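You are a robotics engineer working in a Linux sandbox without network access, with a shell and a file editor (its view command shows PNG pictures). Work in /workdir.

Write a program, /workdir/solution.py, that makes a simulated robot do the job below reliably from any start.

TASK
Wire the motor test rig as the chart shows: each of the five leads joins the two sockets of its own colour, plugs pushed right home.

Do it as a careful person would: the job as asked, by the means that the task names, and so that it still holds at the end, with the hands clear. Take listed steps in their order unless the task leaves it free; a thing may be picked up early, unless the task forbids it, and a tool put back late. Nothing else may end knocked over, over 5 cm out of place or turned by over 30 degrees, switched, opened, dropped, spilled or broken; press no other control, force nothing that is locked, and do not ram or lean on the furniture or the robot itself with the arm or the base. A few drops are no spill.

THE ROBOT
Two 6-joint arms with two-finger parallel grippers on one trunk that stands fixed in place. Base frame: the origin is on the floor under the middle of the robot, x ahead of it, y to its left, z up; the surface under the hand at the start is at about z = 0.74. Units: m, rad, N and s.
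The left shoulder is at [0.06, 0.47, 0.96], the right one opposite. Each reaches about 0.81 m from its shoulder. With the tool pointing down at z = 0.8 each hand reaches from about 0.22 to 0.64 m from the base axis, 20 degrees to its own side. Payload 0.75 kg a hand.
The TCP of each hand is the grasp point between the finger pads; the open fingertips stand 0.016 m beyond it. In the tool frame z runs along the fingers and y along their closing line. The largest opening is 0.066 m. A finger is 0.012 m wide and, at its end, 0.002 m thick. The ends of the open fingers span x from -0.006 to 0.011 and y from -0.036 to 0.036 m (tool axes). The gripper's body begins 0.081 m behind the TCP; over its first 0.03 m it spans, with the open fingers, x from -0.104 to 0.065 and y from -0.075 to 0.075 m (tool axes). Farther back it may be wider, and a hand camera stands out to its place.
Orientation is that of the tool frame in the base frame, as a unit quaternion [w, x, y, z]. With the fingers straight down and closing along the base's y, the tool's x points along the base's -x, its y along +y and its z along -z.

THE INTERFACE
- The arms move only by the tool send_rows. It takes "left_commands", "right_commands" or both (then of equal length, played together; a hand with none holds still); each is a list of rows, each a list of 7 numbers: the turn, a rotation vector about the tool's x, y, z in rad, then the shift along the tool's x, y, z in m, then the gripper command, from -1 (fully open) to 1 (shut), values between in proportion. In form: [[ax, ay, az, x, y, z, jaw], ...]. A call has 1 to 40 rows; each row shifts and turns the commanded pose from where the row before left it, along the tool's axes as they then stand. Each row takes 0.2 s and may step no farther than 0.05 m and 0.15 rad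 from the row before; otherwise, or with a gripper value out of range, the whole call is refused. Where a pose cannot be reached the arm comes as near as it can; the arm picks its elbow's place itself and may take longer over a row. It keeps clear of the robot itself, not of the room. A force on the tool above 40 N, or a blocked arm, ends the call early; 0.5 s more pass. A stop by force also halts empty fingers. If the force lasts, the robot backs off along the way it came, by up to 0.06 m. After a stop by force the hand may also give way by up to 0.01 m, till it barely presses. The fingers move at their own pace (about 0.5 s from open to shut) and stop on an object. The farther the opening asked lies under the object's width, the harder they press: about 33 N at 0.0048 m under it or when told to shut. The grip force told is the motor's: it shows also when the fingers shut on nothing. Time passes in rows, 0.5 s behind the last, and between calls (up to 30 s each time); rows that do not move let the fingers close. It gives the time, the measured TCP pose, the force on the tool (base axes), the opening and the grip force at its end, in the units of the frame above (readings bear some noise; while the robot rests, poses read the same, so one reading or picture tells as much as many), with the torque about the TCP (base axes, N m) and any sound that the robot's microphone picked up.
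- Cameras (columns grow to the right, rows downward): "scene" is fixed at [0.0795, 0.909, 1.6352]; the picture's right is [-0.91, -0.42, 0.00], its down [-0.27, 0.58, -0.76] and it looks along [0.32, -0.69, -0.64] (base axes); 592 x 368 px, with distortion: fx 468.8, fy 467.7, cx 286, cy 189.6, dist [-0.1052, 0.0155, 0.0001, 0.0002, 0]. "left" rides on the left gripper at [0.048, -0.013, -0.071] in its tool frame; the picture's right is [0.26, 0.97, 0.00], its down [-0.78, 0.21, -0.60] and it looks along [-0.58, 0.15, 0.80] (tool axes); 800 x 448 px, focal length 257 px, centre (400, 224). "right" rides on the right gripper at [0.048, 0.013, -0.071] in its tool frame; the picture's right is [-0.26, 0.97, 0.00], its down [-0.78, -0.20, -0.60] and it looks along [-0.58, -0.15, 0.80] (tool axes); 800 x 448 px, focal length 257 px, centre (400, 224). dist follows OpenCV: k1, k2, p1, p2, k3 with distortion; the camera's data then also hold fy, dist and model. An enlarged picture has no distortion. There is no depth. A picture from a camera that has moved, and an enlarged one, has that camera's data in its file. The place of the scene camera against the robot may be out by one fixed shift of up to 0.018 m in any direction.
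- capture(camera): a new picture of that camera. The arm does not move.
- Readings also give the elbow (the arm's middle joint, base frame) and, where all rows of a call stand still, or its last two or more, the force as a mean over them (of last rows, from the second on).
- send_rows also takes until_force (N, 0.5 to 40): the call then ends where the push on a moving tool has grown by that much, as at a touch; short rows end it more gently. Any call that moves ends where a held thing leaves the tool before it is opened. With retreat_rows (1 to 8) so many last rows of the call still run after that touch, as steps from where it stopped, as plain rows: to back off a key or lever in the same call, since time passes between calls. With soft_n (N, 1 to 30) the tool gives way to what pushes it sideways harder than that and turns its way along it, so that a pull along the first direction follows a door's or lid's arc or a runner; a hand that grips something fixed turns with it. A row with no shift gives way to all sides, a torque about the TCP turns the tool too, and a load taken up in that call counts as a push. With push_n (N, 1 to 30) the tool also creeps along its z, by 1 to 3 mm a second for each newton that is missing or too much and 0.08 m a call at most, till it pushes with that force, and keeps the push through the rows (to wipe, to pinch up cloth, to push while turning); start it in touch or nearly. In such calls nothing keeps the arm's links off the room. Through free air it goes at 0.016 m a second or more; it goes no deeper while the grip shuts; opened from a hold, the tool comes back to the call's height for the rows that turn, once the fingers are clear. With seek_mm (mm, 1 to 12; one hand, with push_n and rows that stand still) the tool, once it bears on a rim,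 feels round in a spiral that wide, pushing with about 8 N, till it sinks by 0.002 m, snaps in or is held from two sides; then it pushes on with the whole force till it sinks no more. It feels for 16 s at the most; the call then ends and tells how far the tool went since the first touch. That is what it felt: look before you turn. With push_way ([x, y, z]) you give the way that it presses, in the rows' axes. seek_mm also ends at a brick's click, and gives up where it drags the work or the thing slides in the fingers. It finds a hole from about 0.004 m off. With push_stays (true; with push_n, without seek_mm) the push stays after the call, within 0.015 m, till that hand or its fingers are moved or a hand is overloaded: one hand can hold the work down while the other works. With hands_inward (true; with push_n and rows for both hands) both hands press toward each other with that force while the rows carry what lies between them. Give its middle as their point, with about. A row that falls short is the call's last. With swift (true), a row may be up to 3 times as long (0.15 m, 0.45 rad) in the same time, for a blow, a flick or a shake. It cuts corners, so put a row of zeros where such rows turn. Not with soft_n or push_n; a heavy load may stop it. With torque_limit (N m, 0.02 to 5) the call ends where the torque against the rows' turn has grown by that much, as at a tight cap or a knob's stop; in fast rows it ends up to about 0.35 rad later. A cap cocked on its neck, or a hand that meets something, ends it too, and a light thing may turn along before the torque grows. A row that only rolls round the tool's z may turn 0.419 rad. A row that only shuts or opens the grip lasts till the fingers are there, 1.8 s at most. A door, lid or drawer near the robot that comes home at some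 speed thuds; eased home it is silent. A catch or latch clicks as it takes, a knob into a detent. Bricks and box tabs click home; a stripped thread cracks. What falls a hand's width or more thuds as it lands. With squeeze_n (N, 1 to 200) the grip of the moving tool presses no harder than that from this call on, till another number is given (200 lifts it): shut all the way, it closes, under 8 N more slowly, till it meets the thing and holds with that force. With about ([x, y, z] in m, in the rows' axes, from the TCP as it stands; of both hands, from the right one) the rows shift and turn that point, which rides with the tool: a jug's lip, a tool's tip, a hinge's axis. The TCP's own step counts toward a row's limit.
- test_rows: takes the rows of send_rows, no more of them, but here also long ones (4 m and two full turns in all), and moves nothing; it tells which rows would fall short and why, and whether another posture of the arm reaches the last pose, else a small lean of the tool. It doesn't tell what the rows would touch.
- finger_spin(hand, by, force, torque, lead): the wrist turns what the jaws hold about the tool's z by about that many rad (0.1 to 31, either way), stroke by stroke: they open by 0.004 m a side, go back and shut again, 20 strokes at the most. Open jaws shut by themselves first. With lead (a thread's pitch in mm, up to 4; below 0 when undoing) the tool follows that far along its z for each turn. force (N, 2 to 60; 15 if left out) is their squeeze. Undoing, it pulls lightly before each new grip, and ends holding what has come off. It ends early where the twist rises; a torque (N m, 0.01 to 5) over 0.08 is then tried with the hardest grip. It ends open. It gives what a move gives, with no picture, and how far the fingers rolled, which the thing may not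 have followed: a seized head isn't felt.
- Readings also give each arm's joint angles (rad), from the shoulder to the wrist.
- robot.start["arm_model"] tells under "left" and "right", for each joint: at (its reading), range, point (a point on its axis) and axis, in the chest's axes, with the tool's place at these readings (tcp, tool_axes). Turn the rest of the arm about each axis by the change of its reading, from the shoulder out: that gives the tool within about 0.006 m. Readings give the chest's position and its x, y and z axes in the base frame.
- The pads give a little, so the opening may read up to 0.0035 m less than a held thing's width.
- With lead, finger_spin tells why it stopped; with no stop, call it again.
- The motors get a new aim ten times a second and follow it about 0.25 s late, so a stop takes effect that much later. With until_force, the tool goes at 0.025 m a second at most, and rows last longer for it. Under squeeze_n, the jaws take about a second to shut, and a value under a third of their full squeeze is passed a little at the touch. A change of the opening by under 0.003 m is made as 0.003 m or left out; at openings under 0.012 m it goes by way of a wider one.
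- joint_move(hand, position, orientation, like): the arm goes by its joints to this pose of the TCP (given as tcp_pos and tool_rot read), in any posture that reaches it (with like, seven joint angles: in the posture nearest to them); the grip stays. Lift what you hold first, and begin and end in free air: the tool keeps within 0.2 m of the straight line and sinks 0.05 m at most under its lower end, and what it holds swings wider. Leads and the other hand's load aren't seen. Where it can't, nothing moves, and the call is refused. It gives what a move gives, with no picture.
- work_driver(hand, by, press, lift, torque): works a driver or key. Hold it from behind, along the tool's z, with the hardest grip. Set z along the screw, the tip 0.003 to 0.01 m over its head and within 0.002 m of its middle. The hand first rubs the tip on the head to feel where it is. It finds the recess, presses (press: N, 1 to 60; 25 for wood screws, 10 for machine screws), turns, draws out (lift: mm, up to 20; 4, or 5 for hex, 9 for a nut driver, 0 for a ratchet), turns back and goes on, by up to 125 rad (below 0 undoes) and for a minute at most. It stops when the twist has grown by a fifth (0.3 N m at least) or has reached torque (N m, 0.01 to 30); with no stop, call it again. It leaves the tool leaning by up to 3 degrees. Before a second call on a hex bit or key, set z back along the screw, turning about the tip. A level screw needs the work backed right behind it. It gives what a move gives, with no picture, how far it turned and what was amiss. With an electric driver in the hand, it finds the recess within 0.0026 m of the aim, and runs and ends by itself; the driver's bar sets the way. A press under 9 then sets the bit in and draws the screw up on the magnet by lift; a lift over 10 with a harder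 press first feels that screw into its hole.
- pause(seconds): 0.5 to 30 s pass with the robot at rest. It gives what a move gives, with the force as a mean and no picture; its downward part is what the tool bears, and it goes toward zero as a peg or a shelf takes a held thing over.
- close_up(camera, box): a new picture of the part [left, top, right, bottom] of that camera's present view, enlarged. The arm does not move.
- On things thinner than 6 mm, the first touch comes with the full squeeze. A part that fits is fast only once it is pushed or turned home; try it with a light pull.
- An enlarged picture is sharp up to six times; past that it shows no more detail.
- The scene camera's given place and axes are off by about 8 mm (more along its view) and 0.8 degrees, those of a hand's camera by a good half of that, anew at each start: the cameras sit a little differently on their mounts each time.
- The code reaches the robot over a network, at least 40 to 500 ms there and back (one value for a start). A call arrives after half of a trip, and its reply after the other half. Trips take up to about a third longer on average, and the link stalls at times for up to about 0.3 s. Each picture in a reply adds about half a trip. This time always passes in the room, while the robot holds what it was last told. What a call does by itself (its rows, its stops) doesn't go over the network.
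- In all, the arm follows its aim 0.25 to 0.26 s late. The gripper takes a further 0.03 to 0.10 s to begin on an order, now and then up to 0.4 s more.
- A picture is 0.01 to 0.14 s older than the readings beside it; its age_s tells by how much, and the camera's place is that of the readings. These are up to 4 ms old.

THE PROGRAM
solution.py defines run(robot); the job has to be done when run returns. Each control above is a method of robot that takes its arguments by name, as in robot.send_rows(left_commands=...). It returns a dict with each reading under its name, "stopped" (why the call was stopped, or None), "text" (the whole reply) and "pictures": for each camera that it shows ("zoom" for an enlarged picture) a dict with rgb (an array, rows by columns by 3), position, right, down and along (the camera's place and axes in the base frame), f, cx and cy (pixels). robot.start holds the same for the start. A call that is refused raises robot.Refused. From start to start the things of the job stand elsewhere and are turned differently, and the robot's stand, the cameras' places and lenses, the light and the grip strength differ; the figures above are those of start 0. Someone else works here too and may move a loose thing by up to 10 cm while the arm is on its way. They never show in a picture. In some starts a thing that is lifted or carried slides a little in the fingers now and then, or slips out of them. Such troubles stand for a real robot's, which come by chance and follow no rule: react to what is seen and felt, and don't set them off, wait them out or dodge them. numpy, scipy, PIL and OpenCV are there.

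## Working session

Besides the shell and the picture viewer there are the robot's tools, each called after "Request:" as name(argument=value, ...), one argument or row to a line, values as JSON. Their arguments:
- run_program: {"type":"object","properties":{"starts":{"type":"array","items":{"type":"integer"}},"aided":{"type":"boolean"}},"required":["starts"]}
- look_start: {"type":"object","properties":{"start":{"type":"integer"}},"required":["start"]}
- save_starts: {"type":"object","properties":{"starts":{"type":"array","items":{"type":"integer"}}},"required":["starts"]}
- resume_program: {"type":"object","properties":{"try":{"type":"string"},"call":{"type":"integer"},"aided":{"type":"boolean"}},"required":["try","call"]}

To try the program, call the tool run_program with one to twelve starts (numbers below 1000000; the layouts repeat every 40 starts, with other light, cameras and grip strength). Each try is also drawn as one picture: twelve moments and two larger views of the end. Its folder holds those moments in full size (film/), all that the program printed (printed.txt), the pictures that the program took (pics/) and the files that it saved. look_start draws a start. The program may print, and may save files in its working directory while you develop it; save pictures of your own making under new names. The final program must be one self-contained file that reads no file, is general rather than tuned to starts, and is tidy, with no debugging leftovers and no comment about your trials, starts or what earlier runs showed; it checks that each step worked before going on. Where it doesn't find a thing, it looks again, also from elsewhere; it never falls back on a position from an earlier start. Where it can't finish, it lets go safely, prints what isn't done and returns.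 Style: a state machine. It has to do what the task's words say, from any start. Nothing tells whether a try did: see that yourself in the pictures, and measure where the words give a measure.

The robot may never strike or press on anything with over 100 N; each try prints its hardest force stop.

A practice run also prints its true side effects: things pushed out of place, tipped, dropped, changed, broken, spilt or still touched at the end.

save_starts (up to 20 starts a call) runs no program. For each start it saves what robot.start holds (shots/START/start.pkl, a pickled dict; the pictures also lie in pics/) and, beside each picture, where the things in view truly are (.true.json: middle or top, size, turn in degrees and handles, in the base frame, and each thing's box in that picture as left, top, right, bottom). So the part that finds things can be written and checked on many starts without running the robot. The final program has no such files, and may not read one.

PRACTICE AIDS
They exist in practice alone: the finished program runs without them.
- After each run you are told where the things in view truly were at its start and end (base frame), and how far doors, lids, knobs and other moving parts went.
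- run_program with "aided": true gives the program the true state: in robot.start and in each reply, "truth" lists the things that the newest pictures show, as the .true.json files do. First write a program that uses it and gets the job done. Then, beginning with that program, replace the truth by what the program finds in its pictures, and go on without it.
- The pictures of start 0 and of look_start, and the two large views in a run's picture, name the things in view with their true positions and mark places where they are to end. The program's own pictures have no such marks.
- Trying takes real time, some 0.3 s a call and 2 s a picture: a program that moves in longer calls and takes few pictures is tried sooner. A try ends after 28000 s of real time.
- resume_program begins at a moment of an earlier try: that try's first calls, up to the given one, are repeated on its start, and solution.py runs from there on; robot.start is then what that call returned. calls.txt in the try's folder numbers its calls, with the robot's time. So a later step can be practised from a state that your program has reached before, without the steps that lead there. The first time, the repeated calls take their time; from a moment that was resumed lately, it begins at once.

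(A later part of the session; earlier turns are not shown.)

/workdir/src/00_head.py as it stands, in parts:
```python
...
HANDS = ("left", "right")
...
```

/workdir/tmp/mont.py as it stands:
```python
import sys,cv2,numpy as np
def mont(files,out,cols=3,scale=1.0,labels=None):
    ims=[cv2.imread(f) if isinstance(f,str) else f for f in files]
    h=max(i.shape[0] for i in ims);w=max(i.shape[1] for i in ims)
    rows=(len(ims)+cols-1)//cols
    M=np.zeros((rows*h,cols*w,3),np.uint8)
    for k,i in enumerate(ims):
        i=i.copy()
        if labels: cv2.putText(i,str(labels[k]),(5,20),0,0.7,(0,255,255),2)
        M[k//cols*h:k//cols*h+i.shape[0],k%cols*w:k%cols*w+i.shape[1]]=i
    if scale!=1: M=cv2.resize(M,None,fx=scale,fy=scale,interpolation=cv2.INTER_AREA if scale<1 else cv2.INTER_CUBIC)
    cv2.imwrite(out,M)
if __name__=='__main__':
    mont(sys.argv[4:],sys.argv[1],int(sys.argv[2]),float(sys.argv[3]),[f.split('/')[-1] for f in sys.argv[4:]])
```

```bash
cd /workdir && cat src/15_fingers.py src/20_rig.py src/30_plug.py tmp/explib.py tmp/lib.py
```

```text
# ---------------------------------------------------------------- the hand

# The finger on the tool's +y side, from its inner face, as two convex solids.
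FINGER = [np.array([[0.009, 0, 0.015], [-0.001, 0, 0.015], [0.009, 0.002, 0.015], [-0.001, 0.002, 0.015],
                    [0.022, 0.027, -0.045], [0.022, 0.003, -0.045], [-0.008, 0, -0.015],
                    [-0.027, 0.005, -0.066], [-0.027, 0.027, -0.066]]),
          np.array([[x, y, z] for y in (0.003, 0.027) for x, z in
                    ((0.022, -0.043), (0.029, -0.049), (0.031, -0.056), (0.022, -0.072), (-0.02, -0.072))])]
FINGER_EDGES = [((0.0148, 0.0135, -0.0128), (0.0092, 0.0023, 0.0142)),
                ((0.0083, -0.0002, 0.0147), (0.0001, -0.0002, 0.0147)),
                ((-0.001, -0.0001, 0.0138), (-0.0147, 0.0036, -0.0252))]
PAD = np.array([0.004, 0.0, 0.015])
WIDEST = 0.066


def box(x, y, z):
    return np.array(list(itertools.product(x, y, z)), float)


PALM = [box((-0.045, 0.065), (-0.075, 0.075), (-0.081, -0.135)), box((-0.104, -0.04), (-0.025, 0.025), (-0.081, -0.15)),
        box((0.035, 0.068), (-0.028, 0.028), (-0.06, -0.09)), box((-0.04, 0.04), (-0.04, 0.04), (-0.135, -0.24))]


def finger_solids(width):
    return [(solid + Y * width / 2) * [1, side, 1] for solid in FINGER for side in (1, -1)]


def find_mount(view, mount, width):
    """Where the camera really sits on the hand, from the outline of the open fingers.
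    Gives the camera's frame in the tool's, and the share of the outline that was found."""
    t = np.linspace(0, 1, 20)[:, None]
    points = np.vstack([np.add(a, np.subtract(b, a) * t) for a, b in FINGER_EDGES]) + Y * width / 2
    ways = np.repeat([1e-3 * np.subtract(b, a) for a, b in FINGER_EDGES], len(t), axis=0)
    mirror = np.array([1, -1, 1])
    points, ways = np.vstack([points, points * mirror]), np.vstack([ways, -ways * mirror])

    def outline(T):
        uv = view.project(points, T)
        return uv, -normals_of(uv, view.project(points + ways, T))

    light = cv2.GaussianBlur(np.minimum(view.rgb.max(2), 0.5), (0, 0), 1.5)
    shifts = box(*[np.arange(-0.015, 0.0151, 0.001)] * 3)
    uv, normal = view.pixels(apply(inverse(mount), points[None, ::2] - shifts[:, None])), outline(mount)[1][::2]
    contrast = sample(light, uv + 3 * normal, 0.2) - sample(light, uv - 3 * normal, 0.2)
    x = np.r_[0, 0, 0, shifts[np.sqrt(np.clip(contrast, 0, 1)).mean(1).argmax()]]
    for reach in (5, 3, 2):
        uv, normal = outline(nudge(x) @ mount)
        offsets, found, _ = find_edges(view.channel("black"), view.free, uv, normal, reach, 0.04)
        target = uv + normal * offsets[:, None]
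        x, _ = refine(lambda x: ((view.project(points, nudge(x) @ mount) - target) * normal).sum(1)[found] * 6 / reach,
                      x, [0.005] * 3 + [0.02] * 3)
    return nudge(x) @ mount, np.mean(found & (abs(offsets) < 0.7))


# ---------------------------------------------------------------- the rig

# The rig's frame has its origin in the middle socket, x into the panels, y to the left and z up.
SOCKETS = [("red", "+", 0.2101), ("black", "-", 0.1681), ("black", "-", 0.084), ("red", "+", 0.042),
           ("blue", "A", 0.0), ("yellow", "B", -0.042), ("green", "C", -0.084),
           ("yellow", "B", -0.173), ("green", "C", -0.2151), ("blue", "A", -0.2572)]
COLOURS = ("black", "red", "yellow", "green", "blue")
SOCKET_POINTS = np.array([[0, y, 0] for _, _, y in SOCKETS])
SOCKET_RADIUS = 0.0098
SOCKET_HEIGHT = 0.036
PANELS = [(0.1364, 0.2412), (-0.1141, 0.1141), (-0.2881, -0.1416)]
PANEL_TOP, PANEL_FOOT = 0.029, -0.0281
RIG_SOLIDS = [box((-0.003, 0.10), (-0.312, 0.265), (-0.036, -0.027)), box((0, 0.095), (-0.29, 0.243), (-0.03, 0.03)),
              box((0.02, 0.075), (-0.06, 0.06), (0.03, 0.05)), box((0.02, 0.075), (-0.26, -0.18), (0.03, 0.07))]
# Outlines of the labels over the sockets, as (y, z) in mm.
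LABELS = {
    "-": [(4.05, 24.2), (4.05, 20.9), (-3.5, 20.9), (-3.5, 24.2)],
    "+": [(1.25, 24.3), (1.25, 20.9), (4.45, 20.9), (4.45, 19.1), (1.25, 19.1), (1.25, 15.8), (-0.7, 15.8),
          (-0.7, 19.1), (-3.95, 19.1), (-3.95, 20.9), (-0.7, 20.9), (-0.7, 24.3)],
    "A": [(1.55, 24.1), (4.85, 14.8), (3.1, 14.8), (2.3, 17.15), (-1.4, 17.15), (-2.3, 14.8), (-4.05, 14.8),
          (-0.75, 24.1)],
    "B": [(4.2, 24.15), (4.2, 14.75), (-1.2, 14.75), (-3.2, 15.5), (-4.1, 17.3), (-3.5, 19.0), (-2.2, 19.75),
          (-3.5, 21.2), (-3.3, 23.0), (-1.0, 24.15)],
    "C": [(1.3, 24.3), (3.5, 23.1), (4.65, 20.5), (4.4, 17.4), (2.7, 15.2), (0.2, 14.55), (-2.5, 15.1), (-4.1, 17.2),
          (-2.7, 17.75), (-1.2, 16.2), (1.3, 16.3), (2.7, 18.1), (2.7, 20.8), (1.2, 22.8), (-1.1, 22.8),
          (-2.65, 21.5), (-4.0, 21.9), (-3.1, 23.5), (-1.3, 24.25)],
}


def rig_edges():
    """Points on the printed edges and the borders of the panels, with normals from white to dark."""
    points, normals = [], []

    def line(a, b, step):
        a, b = np.r_[0, a], np.r_[0, b]
        n = max(1, round(np.linalg.norm(b - a) / step))
        points.extend(a + (b - a) * (k + 0.5) / n for k in range(n))
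        normals.extend([np.cross(unit(b - a), X)] * n)

    for _, label, y in SOCKETS:
        for a in np.linspace(0, 2 * np.pi, 32, endpoint=False):
            outward = np.array([0, np.cos(a), np.sin(a)])
            points.append(Y * y + SOCKET_RADIUS * outward)
            normals.append(-outward)
        corners = np.array(LABELS[label]) / 1000 + (y, 0)
        for a, b in zip(corners, np.roll(corners, -1, axis=0)):
            line(a, b, 0.002)
    for right, left in PANELS:
        corners = np.array([(right, PANEL_FOOT), (left, PANEL_FOOT), (left, PANEL_TOP), (right, PANEL_TOP)])
        for a, b in zip(corners, np.roll(corners, -1, axis=0)):
            line(a, b, 0.004)
    return np.array(points), np.array(normals)


RIG_POINTS, RIG_NORMALS = rig_edges()


def rig_outline(view, rig, T=None):
    uv = view.project(apply(rig, RIG_POINTS), T)
    normal = normals_of(uv, view.project(apply(rig, RIG_POINTS + 1e-4 * np.cross(X, RIG_NORMALS)), T))
    outward = view.project(apply(rig, RIG_POINTS + 1e-4 * RIG_NORMALS), T) - uv
    return uv, normal * np.sign((normal * outward).sum(1))[:, None]


def socket_spots(view):
    """Small round spots of the leads' colours: (colour, pixel)."""
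    hue, saturation, value = cv2.split(cv2.cvtColor(cv2.GaussianBlur(view.rgb, (0, 0), 0.8), cv2.COLOR_RGB2HSV))
    spots = []
    for colour, middle, span in (("red", 0, 25), ("yellow", 55, 20), ("green", 135, 35), ("blue", 220, 25)):
        mask = (abs((hue - middle + 180) % 360 - 180) < span) & (saturation > 0.38) & (value > 0.15) & (view.free > 0)
        for contour in cv2.findContours(mask.astype(np.uint8), cv2.RETR_EXTERNAL, cv2.CHAIN_APPROX_NONE)[0]:
            if 10 <= len(contour) <= 250:
                middle_px, (short, long), _ = cv2.fitEllipse(contour)
                if short > 0.3 * long and abs(cv2.contourArea(contour) / (np.pi * short * long / 4) - 1) < 0.15:
                    spots.append((colour, middle_px))
    return spots


def search_rig(view, height):
    """Find the row of sockets anywhere in a picture. Gives the rig's frame and the camera's, or None."""
    spots = socket_spots(view)
    if len(spots) < 5:
        return None
    pixels = np.array([uv for _, uv in spots])
    places = view.cast(pixels, height)
    alike = np.array([[colour == socket[0] for colour, _ in spots] for socket in SOCKETS])
    best = (4.5, None)

    def frames(x):
        return frame(rot(Z * x[8]), [x[6], x[7], height]), view.T @ nudge(x)

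    def sockets(x):
        rig, T = frames(x)
        return view.project(apply(rig, SOCKET_POINTS), T)

    for (a, i), (b, j) in itertools.combinations(zip(*np.nonzero(alike)), 2):
        apart = (places[i] - places[j]) / max(SOCKET_POINTS[a, 1] - SOCKET_POINTS[b, 1], 1e-6)
        if not 2 <= b - a <= 5 or abs(apart[1] - 1) > 0.25 or abs(apart[0]) > 0.35:
            continue
        prior = np.r_[np.zeros(6), (places[i] - SOCKET_POINTS[a])[:2], 0]
        x, these, those = prior, [a, b], [i, j]
        for tolerance in (0.35, 0.2, 0.08):
            x, _ = refine(lambda x: (sockets(x)[these] - pixels[those]).ravel() / (6 * tolerance), x,
                          [0.05] * 3 + [0.008] * 3 + [0.2, 0.2, 0.03], prior, rounds=3)
            uv = sockets(x)
            pitch = np.linalg.norm(np.gradient(uv, SOCKET_POINTS[:, 1], axis=0), axis=1) * 0.042
            miss = np.where(alike, np.linalg.norm(uv[:, None] - pixels, axis=2) / pitch[:, None], 9)
            these = np.nonzero(miss.min(1) < tolerance)[0]
            those = miss.argmin(1)[these]
            if len(these) < 3:
                break
        merit = len(these) - np.linalg.norm(x[:3]) * 5
        if len(these) >= 5 and merit > best[0]:
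            best = (merit, frames(x))
    return best[1]


def slide_to_rig(view, rig, reach):
    """Turn the camera so that the rig's outline lies best on the picture, within `reach` metres."""
    white = view.channel("white")
    uv, _ = rig_outline(view, rig)
    seen = sample(view.free, uv) > 0.5
    if seen.sum() < 40:
        return
    middle = apply(rig, RIG_POINTS[seen].mean(0))
    scale = view.scale(middle)
    step = max(1.0, 0.0008 * scale)
    light = cv2.GaussianBlur(cv2.dilate(white, np.ones((2 * int(0.012 * scale) + 1,) * 2)), (0, 0), 0.004 * scale)
    image = cv2.GaussianBlur(white / (light + 0.05), (0, 0), step)
    span = np.arange(-np.ceil(reach * scale / step), np.ceil(reach * scale / step) + 1) * step
    shifts = np.stack(np.meshgrid(span, span), -1).reshape(-1, 1, 2)
    axis, best = unit(middle - view.T[:3, 3]), (-1, None)
    for roll in np.arange(-round(reach / 0.008), round(reach / 0.008) + 1) * 1.5 * DEG:
        T = frame(rot(axis * roll) @ view.T[:3, :3], view.T[:3, 3])
        uv, normal = (a[seen][::2] for a in rig_outline(view, rig, T))
        fall = sample(image, shifts + uv - 1.5 * step * normal, np.nan) - sample(image, shifts + uv + 1.5 * step * normal, np.nan)
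        merit = np.nan_to_num(np.clip(fall, -0.3, 0.3)).mean(1)
        if merit.max() > best[0]:
            best = (merit.max(), T, shifts[merit.argmax(), 0])
    _, view.T, shift = best
    pixel = view.project(middle)
    turn = np.cross(unit(view.rays(pixel + shift)), unit(view.rays(pixel)))
    view.T = frame(rot(turn) @ view.T[:3, :3], view.T[:3, 3])


def fit_rig(view, rig, reach=0.008, spread=(0.03, 0.006)):
    """Correct a picture's camera by the rig in it. Gives the covariance of the camera's frame,
    or None, with the camera left as it was, where the rig isn't seen well."""
    guess, world = view.T, apply(rig, RIG_POINTS)
    if apply(inverse(rig), guess[:3, 3])[0] > -0.02:
        return None
    if reach:
        slide_to_rig(view, rig, reach)
    start = inverse(guess) @ view.T
    x = np.r_[turn_of(start[:3, :3]), start[:3, 3]]
    depth = apply(inverse(guess), world)[:, 2]
    for near in (0.003, 0.002, 0.0012, 0.0007, 0.0005):
        uv, normal = rig_outline(view, rig)
        seen = (sample(view.free, uv) > 0.5) & (depth > 0.02)
        if seen.sum() < 40:
            break
        pixels = max(2.0, near * view.f[0] / np.median(depth[seen]))
        offsets, found, visible = find_edges(view.channel("white"), view.free, uv, normal, pixels, 0.035)
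        found &= seen
        target, noise = (uv + normal * offsets[:, None])[found], max(0.4, pixels / 5)
        if found.sum() < 30:
            break
        x, covariance = refine(
            lambda x: ((view.project(world[found], guess @ nudge(x)) - target) * normal[found]).sum(1) / noise,
            x, np.repeat(spread, 3), rounds=3)
        view.T = guess @ nudge(x)
    else:
        good = (found & (abs(offsets) < 0.35 * pixels)).sum()
        view.rig_share = good / max((visible & seen).sum(), 1)
        if good >= 60 and view.rig_share > 0.45:
            return 4 * covariance
    view.T = guess
    return None


# ---------------------------------------------------------------- plugs

# A plug's frame has its origin on the shoulder and x along the pin. Profiles are (x, radius).
BODY = [(-0.030, 0.0049), (-0.029, 0.0057), (-0.001, 0.0057), (0.0, 0.0049)]
TAIL = [(-0.038, 0.0027), (-0.030, 0.0036)]
PIN = [(0.0, 0.0019), (0.014, 0.0019), (0.016, 0.0008)]
PIN_LENGTH = 0.016
PLUG_RADIUS = 0.0057


def lathe(profile):
    a = np.linspace(0, 2 * np.pi, 48, endpoint=False)
    return np.array([[x, r * np.cos(t), r * np.sin(t)] for x, r in profile for t in a])


PARTS = [lathe(BODY), lathe(TAIL), lathe(PIN)]


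def plug_frame(shoulder, heading, pitch=0.0):
    return frame(rot(Z * heading) @ rot(-Y * pitch), shoulder)


def heading_of(T):
    return np.arctan2(T[1, 0], T[0, 0])


def plug_hulls(view, plug):
    """For each part of a plug, its outline in the picture and the model points on it."""
    hulls = []
    for points in PARTS:
        uv = view.project(apply(plug, points)).astype(np.float32)
        k = cv2.convexHull(uv, returnPoints=False, clockwise=False)[:, 0]
        hulls.append((uv[k], points[k]))
    return hulls


def plug_outline(view, plug, spacing):
    """Points round a plug's outline: in its frame, in the picture, their normals, and their part."""
    hulls, found = plug_hulls(view, plug), []
    for part, (uv, points) in enumerate(hulls):
        uv, points = np.vstack([uv, uv[:1]]), np.vstack([points, points[:1]])
        along = np.r_[0, np.cumsum(np.linalg.norm(np.diff(uv, axis=0), axis=1))]
        s = np.arange(0, along[-1], max(spacing, along[-1] / 150))
        k = np.clip(np.searchsorted(along, s, "right") - 1, 0, len(uv) - 2)
        model = np.stack([np.interp(s, along, c) for c in points.T], 1)
        pixel, normal = view.project(apply(plug, model)), normals_of(uv[k], uv[k + 1])
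        keep = np.ones(len(s), bool)
        for other, (hull, _) in enumerate(hulls):
            if other != part:
                keep &= [cv2.pointPolygonTest(hull, tuple(p), False) < 0 for p in pixel + 2 * normal]
        found.append((model[keep], pixel[keep], normal[keep], np.full(keep.sum(), part)))
    return [np.concatenate(column) for column in zip(*found)]


def plug_edges(view, plug, colour, reach):
    """Match a plug's outline to edges within `reach` metres."""
    scale = view.scale(plug[:3, 3])
    model, uv, normal, part = plug_outline(view, plug, max(1.5, 0.001 * scale))
    offsets, found, visible = np.zeros(len(uv)), np.zeros(len(uv), bool), np.zeros(len(uv), bool)
    for mask, name, least in ((part < 2, colour, 0.04), (part == 2, "yellow", 0.025)):
        if mask.any():
            offsets[mask], found[mask], visible[mask] = find_edges(
                view.channel(name), view.free, uv[mask], normal[mask], reach * scale, least)
    return dict(model=model, target=uv + normal * offsets[:, None], normal=normal, part=part,
                found=found, visible=visible, offsets=offsets, scale=scale)


def edge_misses(view, T, plug, edges):
    k = edges["found"]
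    return ((view.project(apply(plug, edges["model"][k]), T) - edges["target"][k]) * edges["normal"][k]).sum(1)
import pickle
def reading_pose(r,h):
    q=r[h+'_tool_rot']; return frame(Rotation.from_quat(list(q[1:])+[q[0]]).as_matrix(),r[h+'_tcp_pos'])
def joints(r,h): return np.array(r[h+'_joint angles'])[[0,1,3,4,5,6]]
class Exp:
    def __init__(s,robot):
        s.robot=robot; s.r=robot.start; s.log=[]
        s.cmd={h:reading_pose(s.r,h) for h in HANDS}; s.jaw={h:-1 for h in HANDS}
        s.kin={h:Kinematics(s.r['arm_model'][h],np.array(s.r['chest position'])) for h in HANDS} if 'arm_model' in s.r else None
    def rows(s,A,B,jaw,step=0.03,astep=0.12):
        d,a=gap(A,B); n=int(max(1,np.ceil(d/step),np.ceil(a/astep))); out=[]
        for i in range(n):
            D=inverse(blend(A,B,i/n))@blend(A,B,(i+1)/n)
            out.append([float(x) for x in list(turn_of(D[:3,:3]))+list(D[:3,3])+[jaw]])
        return out
    def go(s,h,T,jaw=None,still=0,step=0.03,quiet=False,**k):
        if jaw is not None: s.jaw[h]=jaw
        R=s.rows(s.cmd[h],T,s.jaw[h],step)+[[0,0,0,0,0,0,s.jaw[h]]]*still
        while R:
            s.r=s.robot.send_rows(**{h+'_commands':R[:40]},**k); R=R[40:]
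        s.cmd[h]=T; M=reading_pose(s.r,h)
        if not quiet: print(h,np.round(T[:3,3],4),'err',np.round((M-T)[:3,3]*1000,1),np.round(turn_of(M[:3,:3]@T[:3,:3].T)/DEG,2),'F',s.r[h+'_ft_force'],'w',s.r[h+'_gripper_width'],s.r['stopped'])
        return s.r
    def shot(s,cam,box=None,tag=''):
        r=s.robot.capture(camera=cam) if box is None else s.robot.close_up(camera=cam,box=[float(b) for b in box])
        p=dict(r['pictures'][cam if box is None else 'zoom']); p['cam']=cam; p['box']=box; p['tag']=tag
        p['r']={k:v for k,v in s.r.items() if k not in('pictures','text')}; p['truth']=r.get('truth'); p['keys']=list(r)
        s.log.append(p); return p
    def save(s): pickle.dump(s.log,open('log.pkl','wb'))
CAM={'left':frame(np.array([[0.2565,0.9665,0],[-0.7757,0.2059,-0.5966],[-0.5767,0.153,0.8025]]).T,[0.048,-0.0128,-0.0712]),
     'right':frame(np.array([[-0.2565,0.9665,0],[-0.7757,-0.2059,-0.5966],[-0.5767,-0.153,0.8025]]).T,[0.048,0.0128,-0.0708])}
def aim(h,target,heading,tilt,dist,px=(410,100),roll=0):
    R=tool_axes(heading*DEG,tilt*DEG,roll*DEG)
    v=apply(CAM[h],dist*unit([(px[0]-400)/257,(px[1]-224)/257,1]))
    return frame(R,np.array(target)-R@v)
import glob,sys,pickle,os,time
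import numpy as np
np.set_printoptions(precision=4,suppress=True,linewidth=160)
for _f in sorted(glob.glob('/workdir/src/*.py'))+['/workdir/tmp/explib.py']:
    if _f.endswith('explib.py') and 'Arm' in globals(): continue
    exec(compile(open(_f).read(),_f,'exec'),globals())
sys.path.insert(0,'/workdir/tmp')
from mont import mont
def campose(p): return frame(np.array([p['right'],p['down'],p['along']]).T,p['position'])
```

```bash
cd /workdir && cat tmp/e2.py tmp/a4.py tmp/a3.py tmp/mont.py; ls runs; python3 - <<'E'
import json
d=json.load(open('shots/0/pics/000_scene.true.json'))
print(json.dumps(d)[:3000])
E
```

```text
def run(robot):
    e=Exp(robot); rng=np.random.default_rng(1)
    park={h:frame(tool_axes(0,0),[0.28,0.42*s,1.0]) for h,s in(('left',1),('right',-1))}
    e.go('right',park['right'],quiet=True); rig=None
    for h,s in(('left',1),('right',-1)):
        e.go(h,aim(h,(0.5,0,0.776),-20*s,35,0.36,px=(410,95)),still=3,quiet=True); v=View(e.shot(h))
        m,sh=find_mount(v,CAM[h],0.066); tool=v.read@inverse(CAM[h]); v.T=tool@m; v.hide([apply(tool,q) for q in finger_solids(.066)],0.0007)
        r=search_rig(v,0.776); print(sh,r and r[0][:3,3])
        if rig is None: rig=r[0]
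        n=0
        while n<26:
            p=rig[:3,3]+[-rng.uniform(0.07,0.25),s*rng.uniform(-0.1,0.3),rng.uniform(0.03,0.12)]
            T=frame(tool_axes(rng.uniform(-100,100)*DEG,rng.uniform(15,45)*DEG,rng.uniform(-10,10)*DEG),p); q=e.kin[h].solve(T)
            if q is None or q[2]<0.6 or q[4]<0.4 or q[4]>2.0 or abs(q[5])>2.8 or abs(p[1]*s)>0.4 or p[1]*s<-0.1: continue
            v.T=T@m; v.free[:]=1; v.hide([apply(T,k) for k in finger_solids(.066)],0.002)
            if (sample(v.free,v.project(apply(rig,SOCKET_POINTS)))>0).sum()<4: continue
            q0=e.kin[h].solve(e.cmd[h])
            if abs(q0-q).max()>1.8: continue
            n+=1; e.go(h,T,still=3,quiet=True); e.shot(h)
            if n%4==0:
                for d in(-.006*Z,.012*Z,.006*Y):
                    T=shifted(T,d); e.go(h,T,still=3,quiet=True); e.shot(h,tag='small')
        e.go(h,shifted(e.cmd[h],0.08*Z),quiet=True); e.go(h,park[h],quiet=True)
    e.log[0]['start']={k:v for k,v in robot.start.items() if k!='pictures'}
    e.save()
exec(open('tmp/lib.py').read())
D=pickle.load(open('tmp/arm.pkl','rb'))
# direct bundle on edges: scale_y, scale_z, radius, label dz ; per start rig; per arm offsets + mount
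obs=[];keys=[(1,'left'),(4,'left'),(4,'right'),(7,'left'),(1,'right')]
rig0={}
for s in(1,4,7):
    L=pickle.load(open(f'runs/006_start{s}/log.pkl','rb')); st=L[0]['start']
    v=View(L[0]); M=D[s,'left'][0]['M']; tool=v.read@inverse(CAM['left']); v.T=tool@M; v.hide([apply(tool,q) for q in finger_solids(.066)],0.0007); rig0[s]=search_rig(v,0.776)[0]
    for h in HANDS:
        if (s,h) not in keys: continue
        kin=Kinematics(st['arm_model'][h],np.array(st['chest position']))
        for d in D[s,h]:
            if d['share']<0.85 or d['tag']: continue
            p=[p for p in L if p['cam']==h and np.allclose(View(p).read@inverse(CAM[h]),d['tool'])][0]
            v=View(p); v.T=d['cam']; v.hide([apply(d['true'],q) for q in finger_solids(.066)],0.0007)
            uv,n=rig_outline(v,rig0[s]); o,f,_=find_edges(v.channel('white'),v.free,uv,n,2,0.05); f&=abs(o)<1; f&=apply(inverse(v.T),apply(rig0[s],RIG_POINTS))[:,2]>.03
            v.rgb=None;v.channels={};v.free=None
            obs.append((s,keys.index((s,h)),kin,d['q'],d['M'],v,np.nonzero(f)[0],(uv+n*o[:,None])[f],n[f],d['cam']))
print(len(obs))
S=[1,4,7]
def cam(x,o):
    s,k,kin,q,M=o[:5]; y=x[18+12*k:][:12]; return kin.forward(q+y[:6])@nudge(y[6:])@M
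def rig(x,s): r=x[6+4*S.index(s):][:4]; return rig0[s]@frame(rot(Z*r[3]),r[:3])
def res0(x):
    out=[]
    for o in obs:
        C=inverse(rig0[o[0]])@o[9]; C[:3,3]*=0.98; E=inverse(rig(x,o[0])@C)@cam(x,o); out+=list(turn_of(E[:3,:3])/.01)+list(E[:3,3]/.002)
    return np.array(out)
def res(x):
    P=RIG_POINTS*[1,1+x[0],1+x[1]]; out=[]
    for o in obs:
        out.append(((o[5].project(apply(rig(x,o[0]),P[o[6]]),cam(x,o))-o[7])*o[8]).sum(1)/0.3+x[2]*1000)
    return np.concatenate(out)
sp=[.03,.03,.01,1e-6,1e-6,1e-6]+[.02,.02,.02,.03]*3+([.04]*6+[.01]*3+[.001]*3)*len(keys)
x,_=refine(res0,np.zeros(len(sp)),sp,rounds=3); x[:2]=-.02
x,C=refine(res,x,sp,rounds=6)
print(x[:3],np.median(abs(res(x)))*.3)
for s in S: print(rig(x,s)[:3,3],heading_of(rig(x,s))/DEG)
for k in range(len(keys)): print(keys[k],np.round(x[18+12*k:][:12]*1000,1))
exec(open('tmp/lib.py').read())
for s in(1,4,7):
    L=pickle.load(open(f'runs/006_start{s}/log.pkl','rb')); st=L[0]['start']
    for h in HANDS:
        kin=Kinematics(st['arm_model'][h],np.array(st['chest position']))
        A=[];B=[]
        for p in L:
            if p['cam']!=h: continue
            c=View(p).read
            for out,T in((A,reading_pose(p['r'],h)),(B,kin.forward(joints(p['r'],h)))):
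                E=inverse(T)@c@inverse(CAM[h]); out.append(np.r_[turn_of(E[:3,:3]),E[:3,3]]*1000)
        print(s,h,np.round(np.mean(A,0),2),np.round(np.std(A,0),2),np.round(np.mean(B,0),2),np.round(np.std(B,0),2))
print(View(p).read, CAM['left'][:3,:3].T@CAM['left'][:3,:3])
import sys,cv2,numpy as np
def mont(files,out,cols=3,scale=1.0,labels=None):
    ims=[cv2.imread(f) if isinstance(f,str) else f for f in files]
    h=max(i.shape[0] for i in ims);w=max(i.shape[1] for i in ims)
    rows=(len(ims)+cols-1)//cols
    M=np.zeros((rows*h,cols*w,3),np.uint8)
    for k,i in enumerate(ims):
        i=i.copy()
        if labels: cv2.putText(i,str(labels[k]),(5,20),0,0.7,(0,255,255),2)
        M[k//cols*h:k//cols*h+i.shape[0],k%cols*w:k%cols*w+i.shape[1]]=i
    if scale!=1: M=cv2.resize(M,None,fx=scale,fy=scale,interpolation=cv2.INTER_AREA if scale<1 else cv2.INTER_CUBIC)
    cv2.imwrite(out,M)
if __name__=='__main__':
    mont(sys.argv[4:],sys.argv[1],int(sys.argv[2]),float(sys.argv[3]),[f.split('/')[-1] for f in sys.argv[4:]])
002_start1
004_start0
005_start0
006_start1
006_start4
006_start7
{"time_s": 0.0, "things": [{"name": "blue lead", "centre": [0.299, 0.099, 0.742], "corners": [[0.287, 0.242, 0.745], [0.312, -0.045, 0.745], [0.312, -0.045, 0.745], [0.287, 0.242, 0.745]], "top_z": 0.745, "box": [327, 202, 356, 276]}, {"name": "blue plug", "centre": [0.285, 0.267, 0.745], "size": [0.011, 0.011, 0.054], "yaw": 6.0, "tilt": 90, "foot_top_z": [0.74, 0.751], "box": [320, 276, 328, 295]}, {"name": "blue plug", "centre": [0.314, -0.07, 0.745], "size": [0.011, 0.011, 0.054], "yaw": 5.0, "tilt": 90, "foot_top_z": [0.74, 0.751], "box": [354, 190, 361, 202]}, {"name": "red lead", "centre": [0.344, 0.046, 0.742], "corners": [[0.328, 0.189, 0.745], [0.36, -0.097, 0.745], [0.36, -0.097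, 0.745], [0.328, 0.189, 0.745]], "top_z": 0.745, "box": [318, 186, 346, 256]}, {"name": "red plug", "centre": [0.325, 0.214, 0.745], "size": [0.011, 0.011, 0.054], "yaw": -180.0, "tilt": 90, "foot_top_z": [0.74, 0.751], "box": [313, 255, 320, 273]}, {"name": "red plug", "centre": [0.363, -0.122, 0.745], "size": [0.011, 0.011, 0.054], "yaw": -10.0, "tilt": 90, "foot_top_z": [0.74, 0.751], "box": [344, 175, 350, 187]}, {"name": "green lead", "centre": [0.431, -0.106, 0.742], "corners": [[0.424, 0.038, 0.745], [0.439, -0.249, 0.745], [0.439, -0.249, 0.745], [0.424, 0.038, 0.745]], "top_z": 0.745, "box": [306, 151, 338, 207]}, {"name": "green plug", "centre": [0.422, 0.063, 0.745], "size": [0.011, 0.011, 0.054], "yaw": -177.0, "tilt": 90, "foot_top_z": [0.74, 0.751], "box": [300, 207, 308, 221]}, {"name": "green plug", "centre": [0.44, -0.274, 0.745], "size": [0.011, 0.011, 0.054], "yaw": 4.0, "tilt": 90, "foot_top_z": [0.74, 0.751], "box": [337, 143, 343, 152]}, {"name": "black lead", "centre": [0.453, 0.155, 0.742], "corners": [[0.408, 0.291, 0.745], [0.5, 0.019, 0.745], [0.5, 0.019, 0.745], [0.408, 0.291, 0.745]], "top_z": 0.745, "box": [271, 197, 286, 275]}, {"name": "black plug", "centre": [0.4, 0.315, 0.745], "size": [0.011, 0.011, 0.054], "yaw": -162.0, "tilt": 90, "foot_top_z": [0.74, 0.751], "box": [267, 275, 274, 294]}, {"name": "black plug", "centre": [0.508, -0.005, 0.745], "size": [0.011, 0.011, 0.054], "yaw": 20.0, "tilt": 90, "foot_top_z": [0.74, 0.751], "box": [283, 184, 289, 197]}, {"name": "yellow lead", "centre": [0.435, 0.052, 0.742], "corners": [[0.409, 0.194, 0.745], [0.461, -0.09, 0.745], [0.461, -0.09, 0.745], [0.409, 0.194, 0.745]], "top_z": 0.745, "box": [288, 178, 313, 247]}, {"name": "yellow plug", "centre": [0.404, 0.218, 0.745], "size": [0.011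, 0.011, 0.054], "yaw": -171.0, "tilt": 90, "foot_top_z": [0.74, 0.751], "box": [282, 246, 290, 263]}, {"name": "yellow plug", "centre": [0.466, -0.114, 0.745], "size": [0.011, 0.011, 0.054], "yaw": 47.0, "tilt": 90, "foot_top_z": [0.74, 0.751], "box": [311, 167, 316, 179]}, {"name": "scrap tray", "centre": [0.5, -0.425, 0.751], "size": [0.1, 0.1, 0.022], "yaw": -90.0, "tilt": 0, "foot_top_z": [0.74, 0.762], "box": [325, 114, 346, 131]}]}
```

View /workdir/start0/pics/000_scene.png

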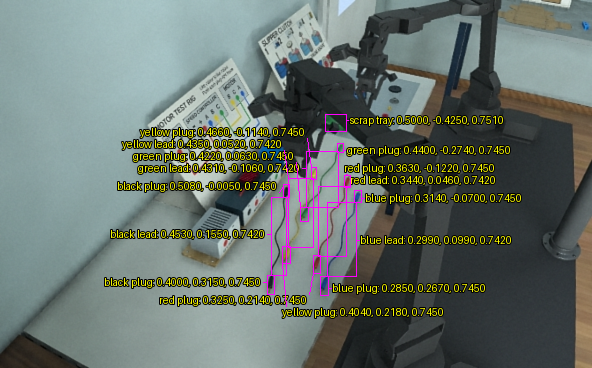

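```bash
cd /workdir && cat tmp/st.py; ls tmp/*.png | head -50; cat > tmp/v1.py <<'E'
exec(open('tmp/lib.py').read())
ims=[]
for s in (1,4,7):
    L=pickle.load(open(f'runs/006_start{s}/log.pkl','rb'))
    for h in HANDS:
        p=[p for p in L if p['cam']==h][0]
        ims.append(p['rgb'][::-1,::-1,::-1].copy())
mont(ims,'tmp/o.png',2,1.0)
E
python3 tmp/v1.py
```

```text
import json,glob,numpy as np,pickle
names=set()
for s in range(30):
    T={}
    for f in glob.glob(f'shots/{s}/pics/*.true.json'):
        for t in json.load(open(f))['things']:
            names.add(t['name'])
            T[(t['name'],tuple(t['centre']))]=t
    P=[t for t in T.values() if 'plug' in t['name']]
    P.sort(key=lambda t:(t['name'],-t['centre'][1]))
    st=pickle.load(open(f'shots/{s}/start.pkl','rb'))
    if s<12: print(s,' '.join(f"{t['name'][:3]}({t['centre'][0]:.2f},{t['centre'][1]:.2f},{(t['yaw']+90)%180-90:.0f})" for t in P))
    C=np.array([t['centre'] for t in P]); Y=np.array([(t['yaw']+90)%180-90 for t in P])
    print(s,len(P),C.min(0),C.max(0),Y.min(),Y.max(),np.round(st['arm_model']['left']['point'][1],3),st['chest position'],[t['centre'] for t in T.values() if 'tray' in t['name']])
print(names)
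tmp/a.png
tmp/b.png
```

View /workdir/tmp/o.png

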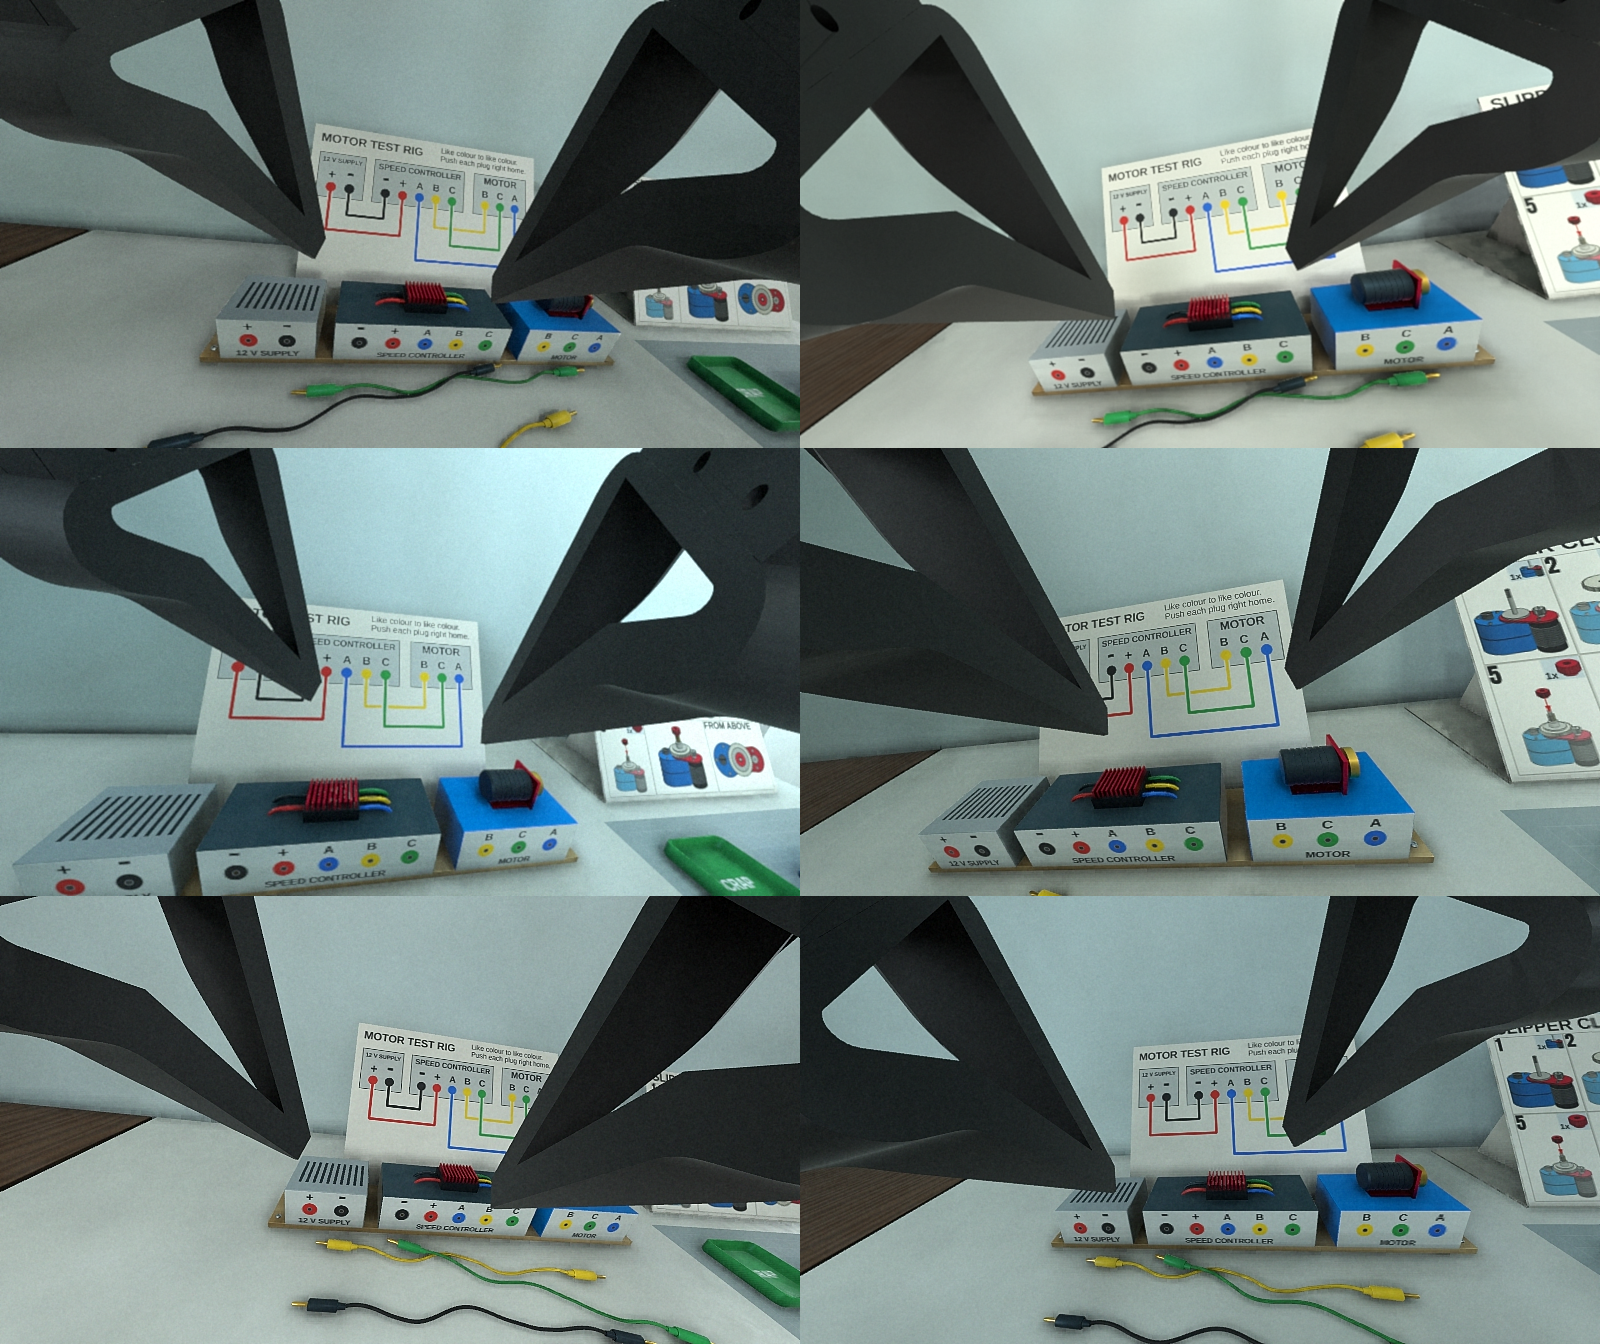

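```bash
cd /workdir && python3 - <<'E'
import re
s=open('src/20_rig.py').read()
a=s.index('SOCKETS = ['); b=s.index('def rig_edges')
ns={}
import numpy as np, itertools
def box(x,y,z): return None
exec(s[a:b],{'np':np,'box':box},ns) if False else None
g={'np':np,'box':box}; exec(s[a:b],g)
k=0.978; kz=0.979
print([(c,l,round(y*k,4)) for c,l,y in g['SOCKETS']])
print([(round(a*k,4),round(b*k,4)) for a,b in g['PANELS']], 0.029*kz,-0.0281*kz,0.0098*k)
import textwrap
for n,v in g['LABELS'].items():
    t='    "%s": [%s],'%(n,', '.join('(%s,\0%s)'%(round(y*k,1),round(z*kz,1)) for y,z in v))
    print('\n'.join(textwrap.wrap(t,118,subsequent_indent=' '*10)).replace('\0',' '))
E
```

```text
[('red', '+', 0.2055), ('black', '-', 0.1644), ('black', '-', 0.0822), ('red', '+', 0.0411), ('blue', 'A', 0.0), ('yellow', 'B', -0.0411), ('green', 'C', -0.0822), ('yellow', 'B', -0.1692), ('green', 'C', -0.2104), ('blue', 'A', -0.2515)]
[(0.1334, 0.2359), (-0.1116, 0.1116), (-0.2818, -0.1385)] 0.028391 -0.0275099 0.0095844
    "-": [(4.0, 23.7), (4.0, 20.5), (-3.4, 20.5), (-3.4, 23.7)],
    "+": [(1.2, 23.8), (1.2, 20.5), (4.4, 20.5), (4.4, 18.7), (1.2, 18.7), (1.2, 15.5), (-0.7, 15.5), (-0.7, 18.7),
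          (-3.9, 18.7), (-3.9, 20.5), (-0.7, 20.5), (-0.7, 23.8)],
    "A": [(1.5, 23.6), (4.7, 14.5), (3.0, 14.5), (2.2, 16.8), (-1.4, 16.8), (-2.2, 14.5), (-4.0, 14.5), (-0.7, 23.6)],
    "B": [(4.1, 23.6), (4.1, 14.4), (-1.2, 14.4), (-3.1, 15.2), (-4.0, 16.9), (-3.4, 18.6), (-2.2, 19.3),
          (-3.4, 20.8), (-3.2, 22.5), (-1.0, 23.6)],
    "C": [(1.3, 23.8), (3.4, 22.6), (4.5, 20.1), (4.3, 17.0), (2.6, 14.9), (0.2, 14.2), (-2.4, 14.8), (-4.0, 16.8),
          (-2.6, 17.4), (-1.2, 15.9), (1.3, 16.0), (2.6, 17.7), (2.6, 20.4), (1.2, 22.3), (-1.1, 22.3), (-2.6, 21.0),
          (-3.9, 21.4), (-3.0, 23.0), (-1.3, 23.7)],
```

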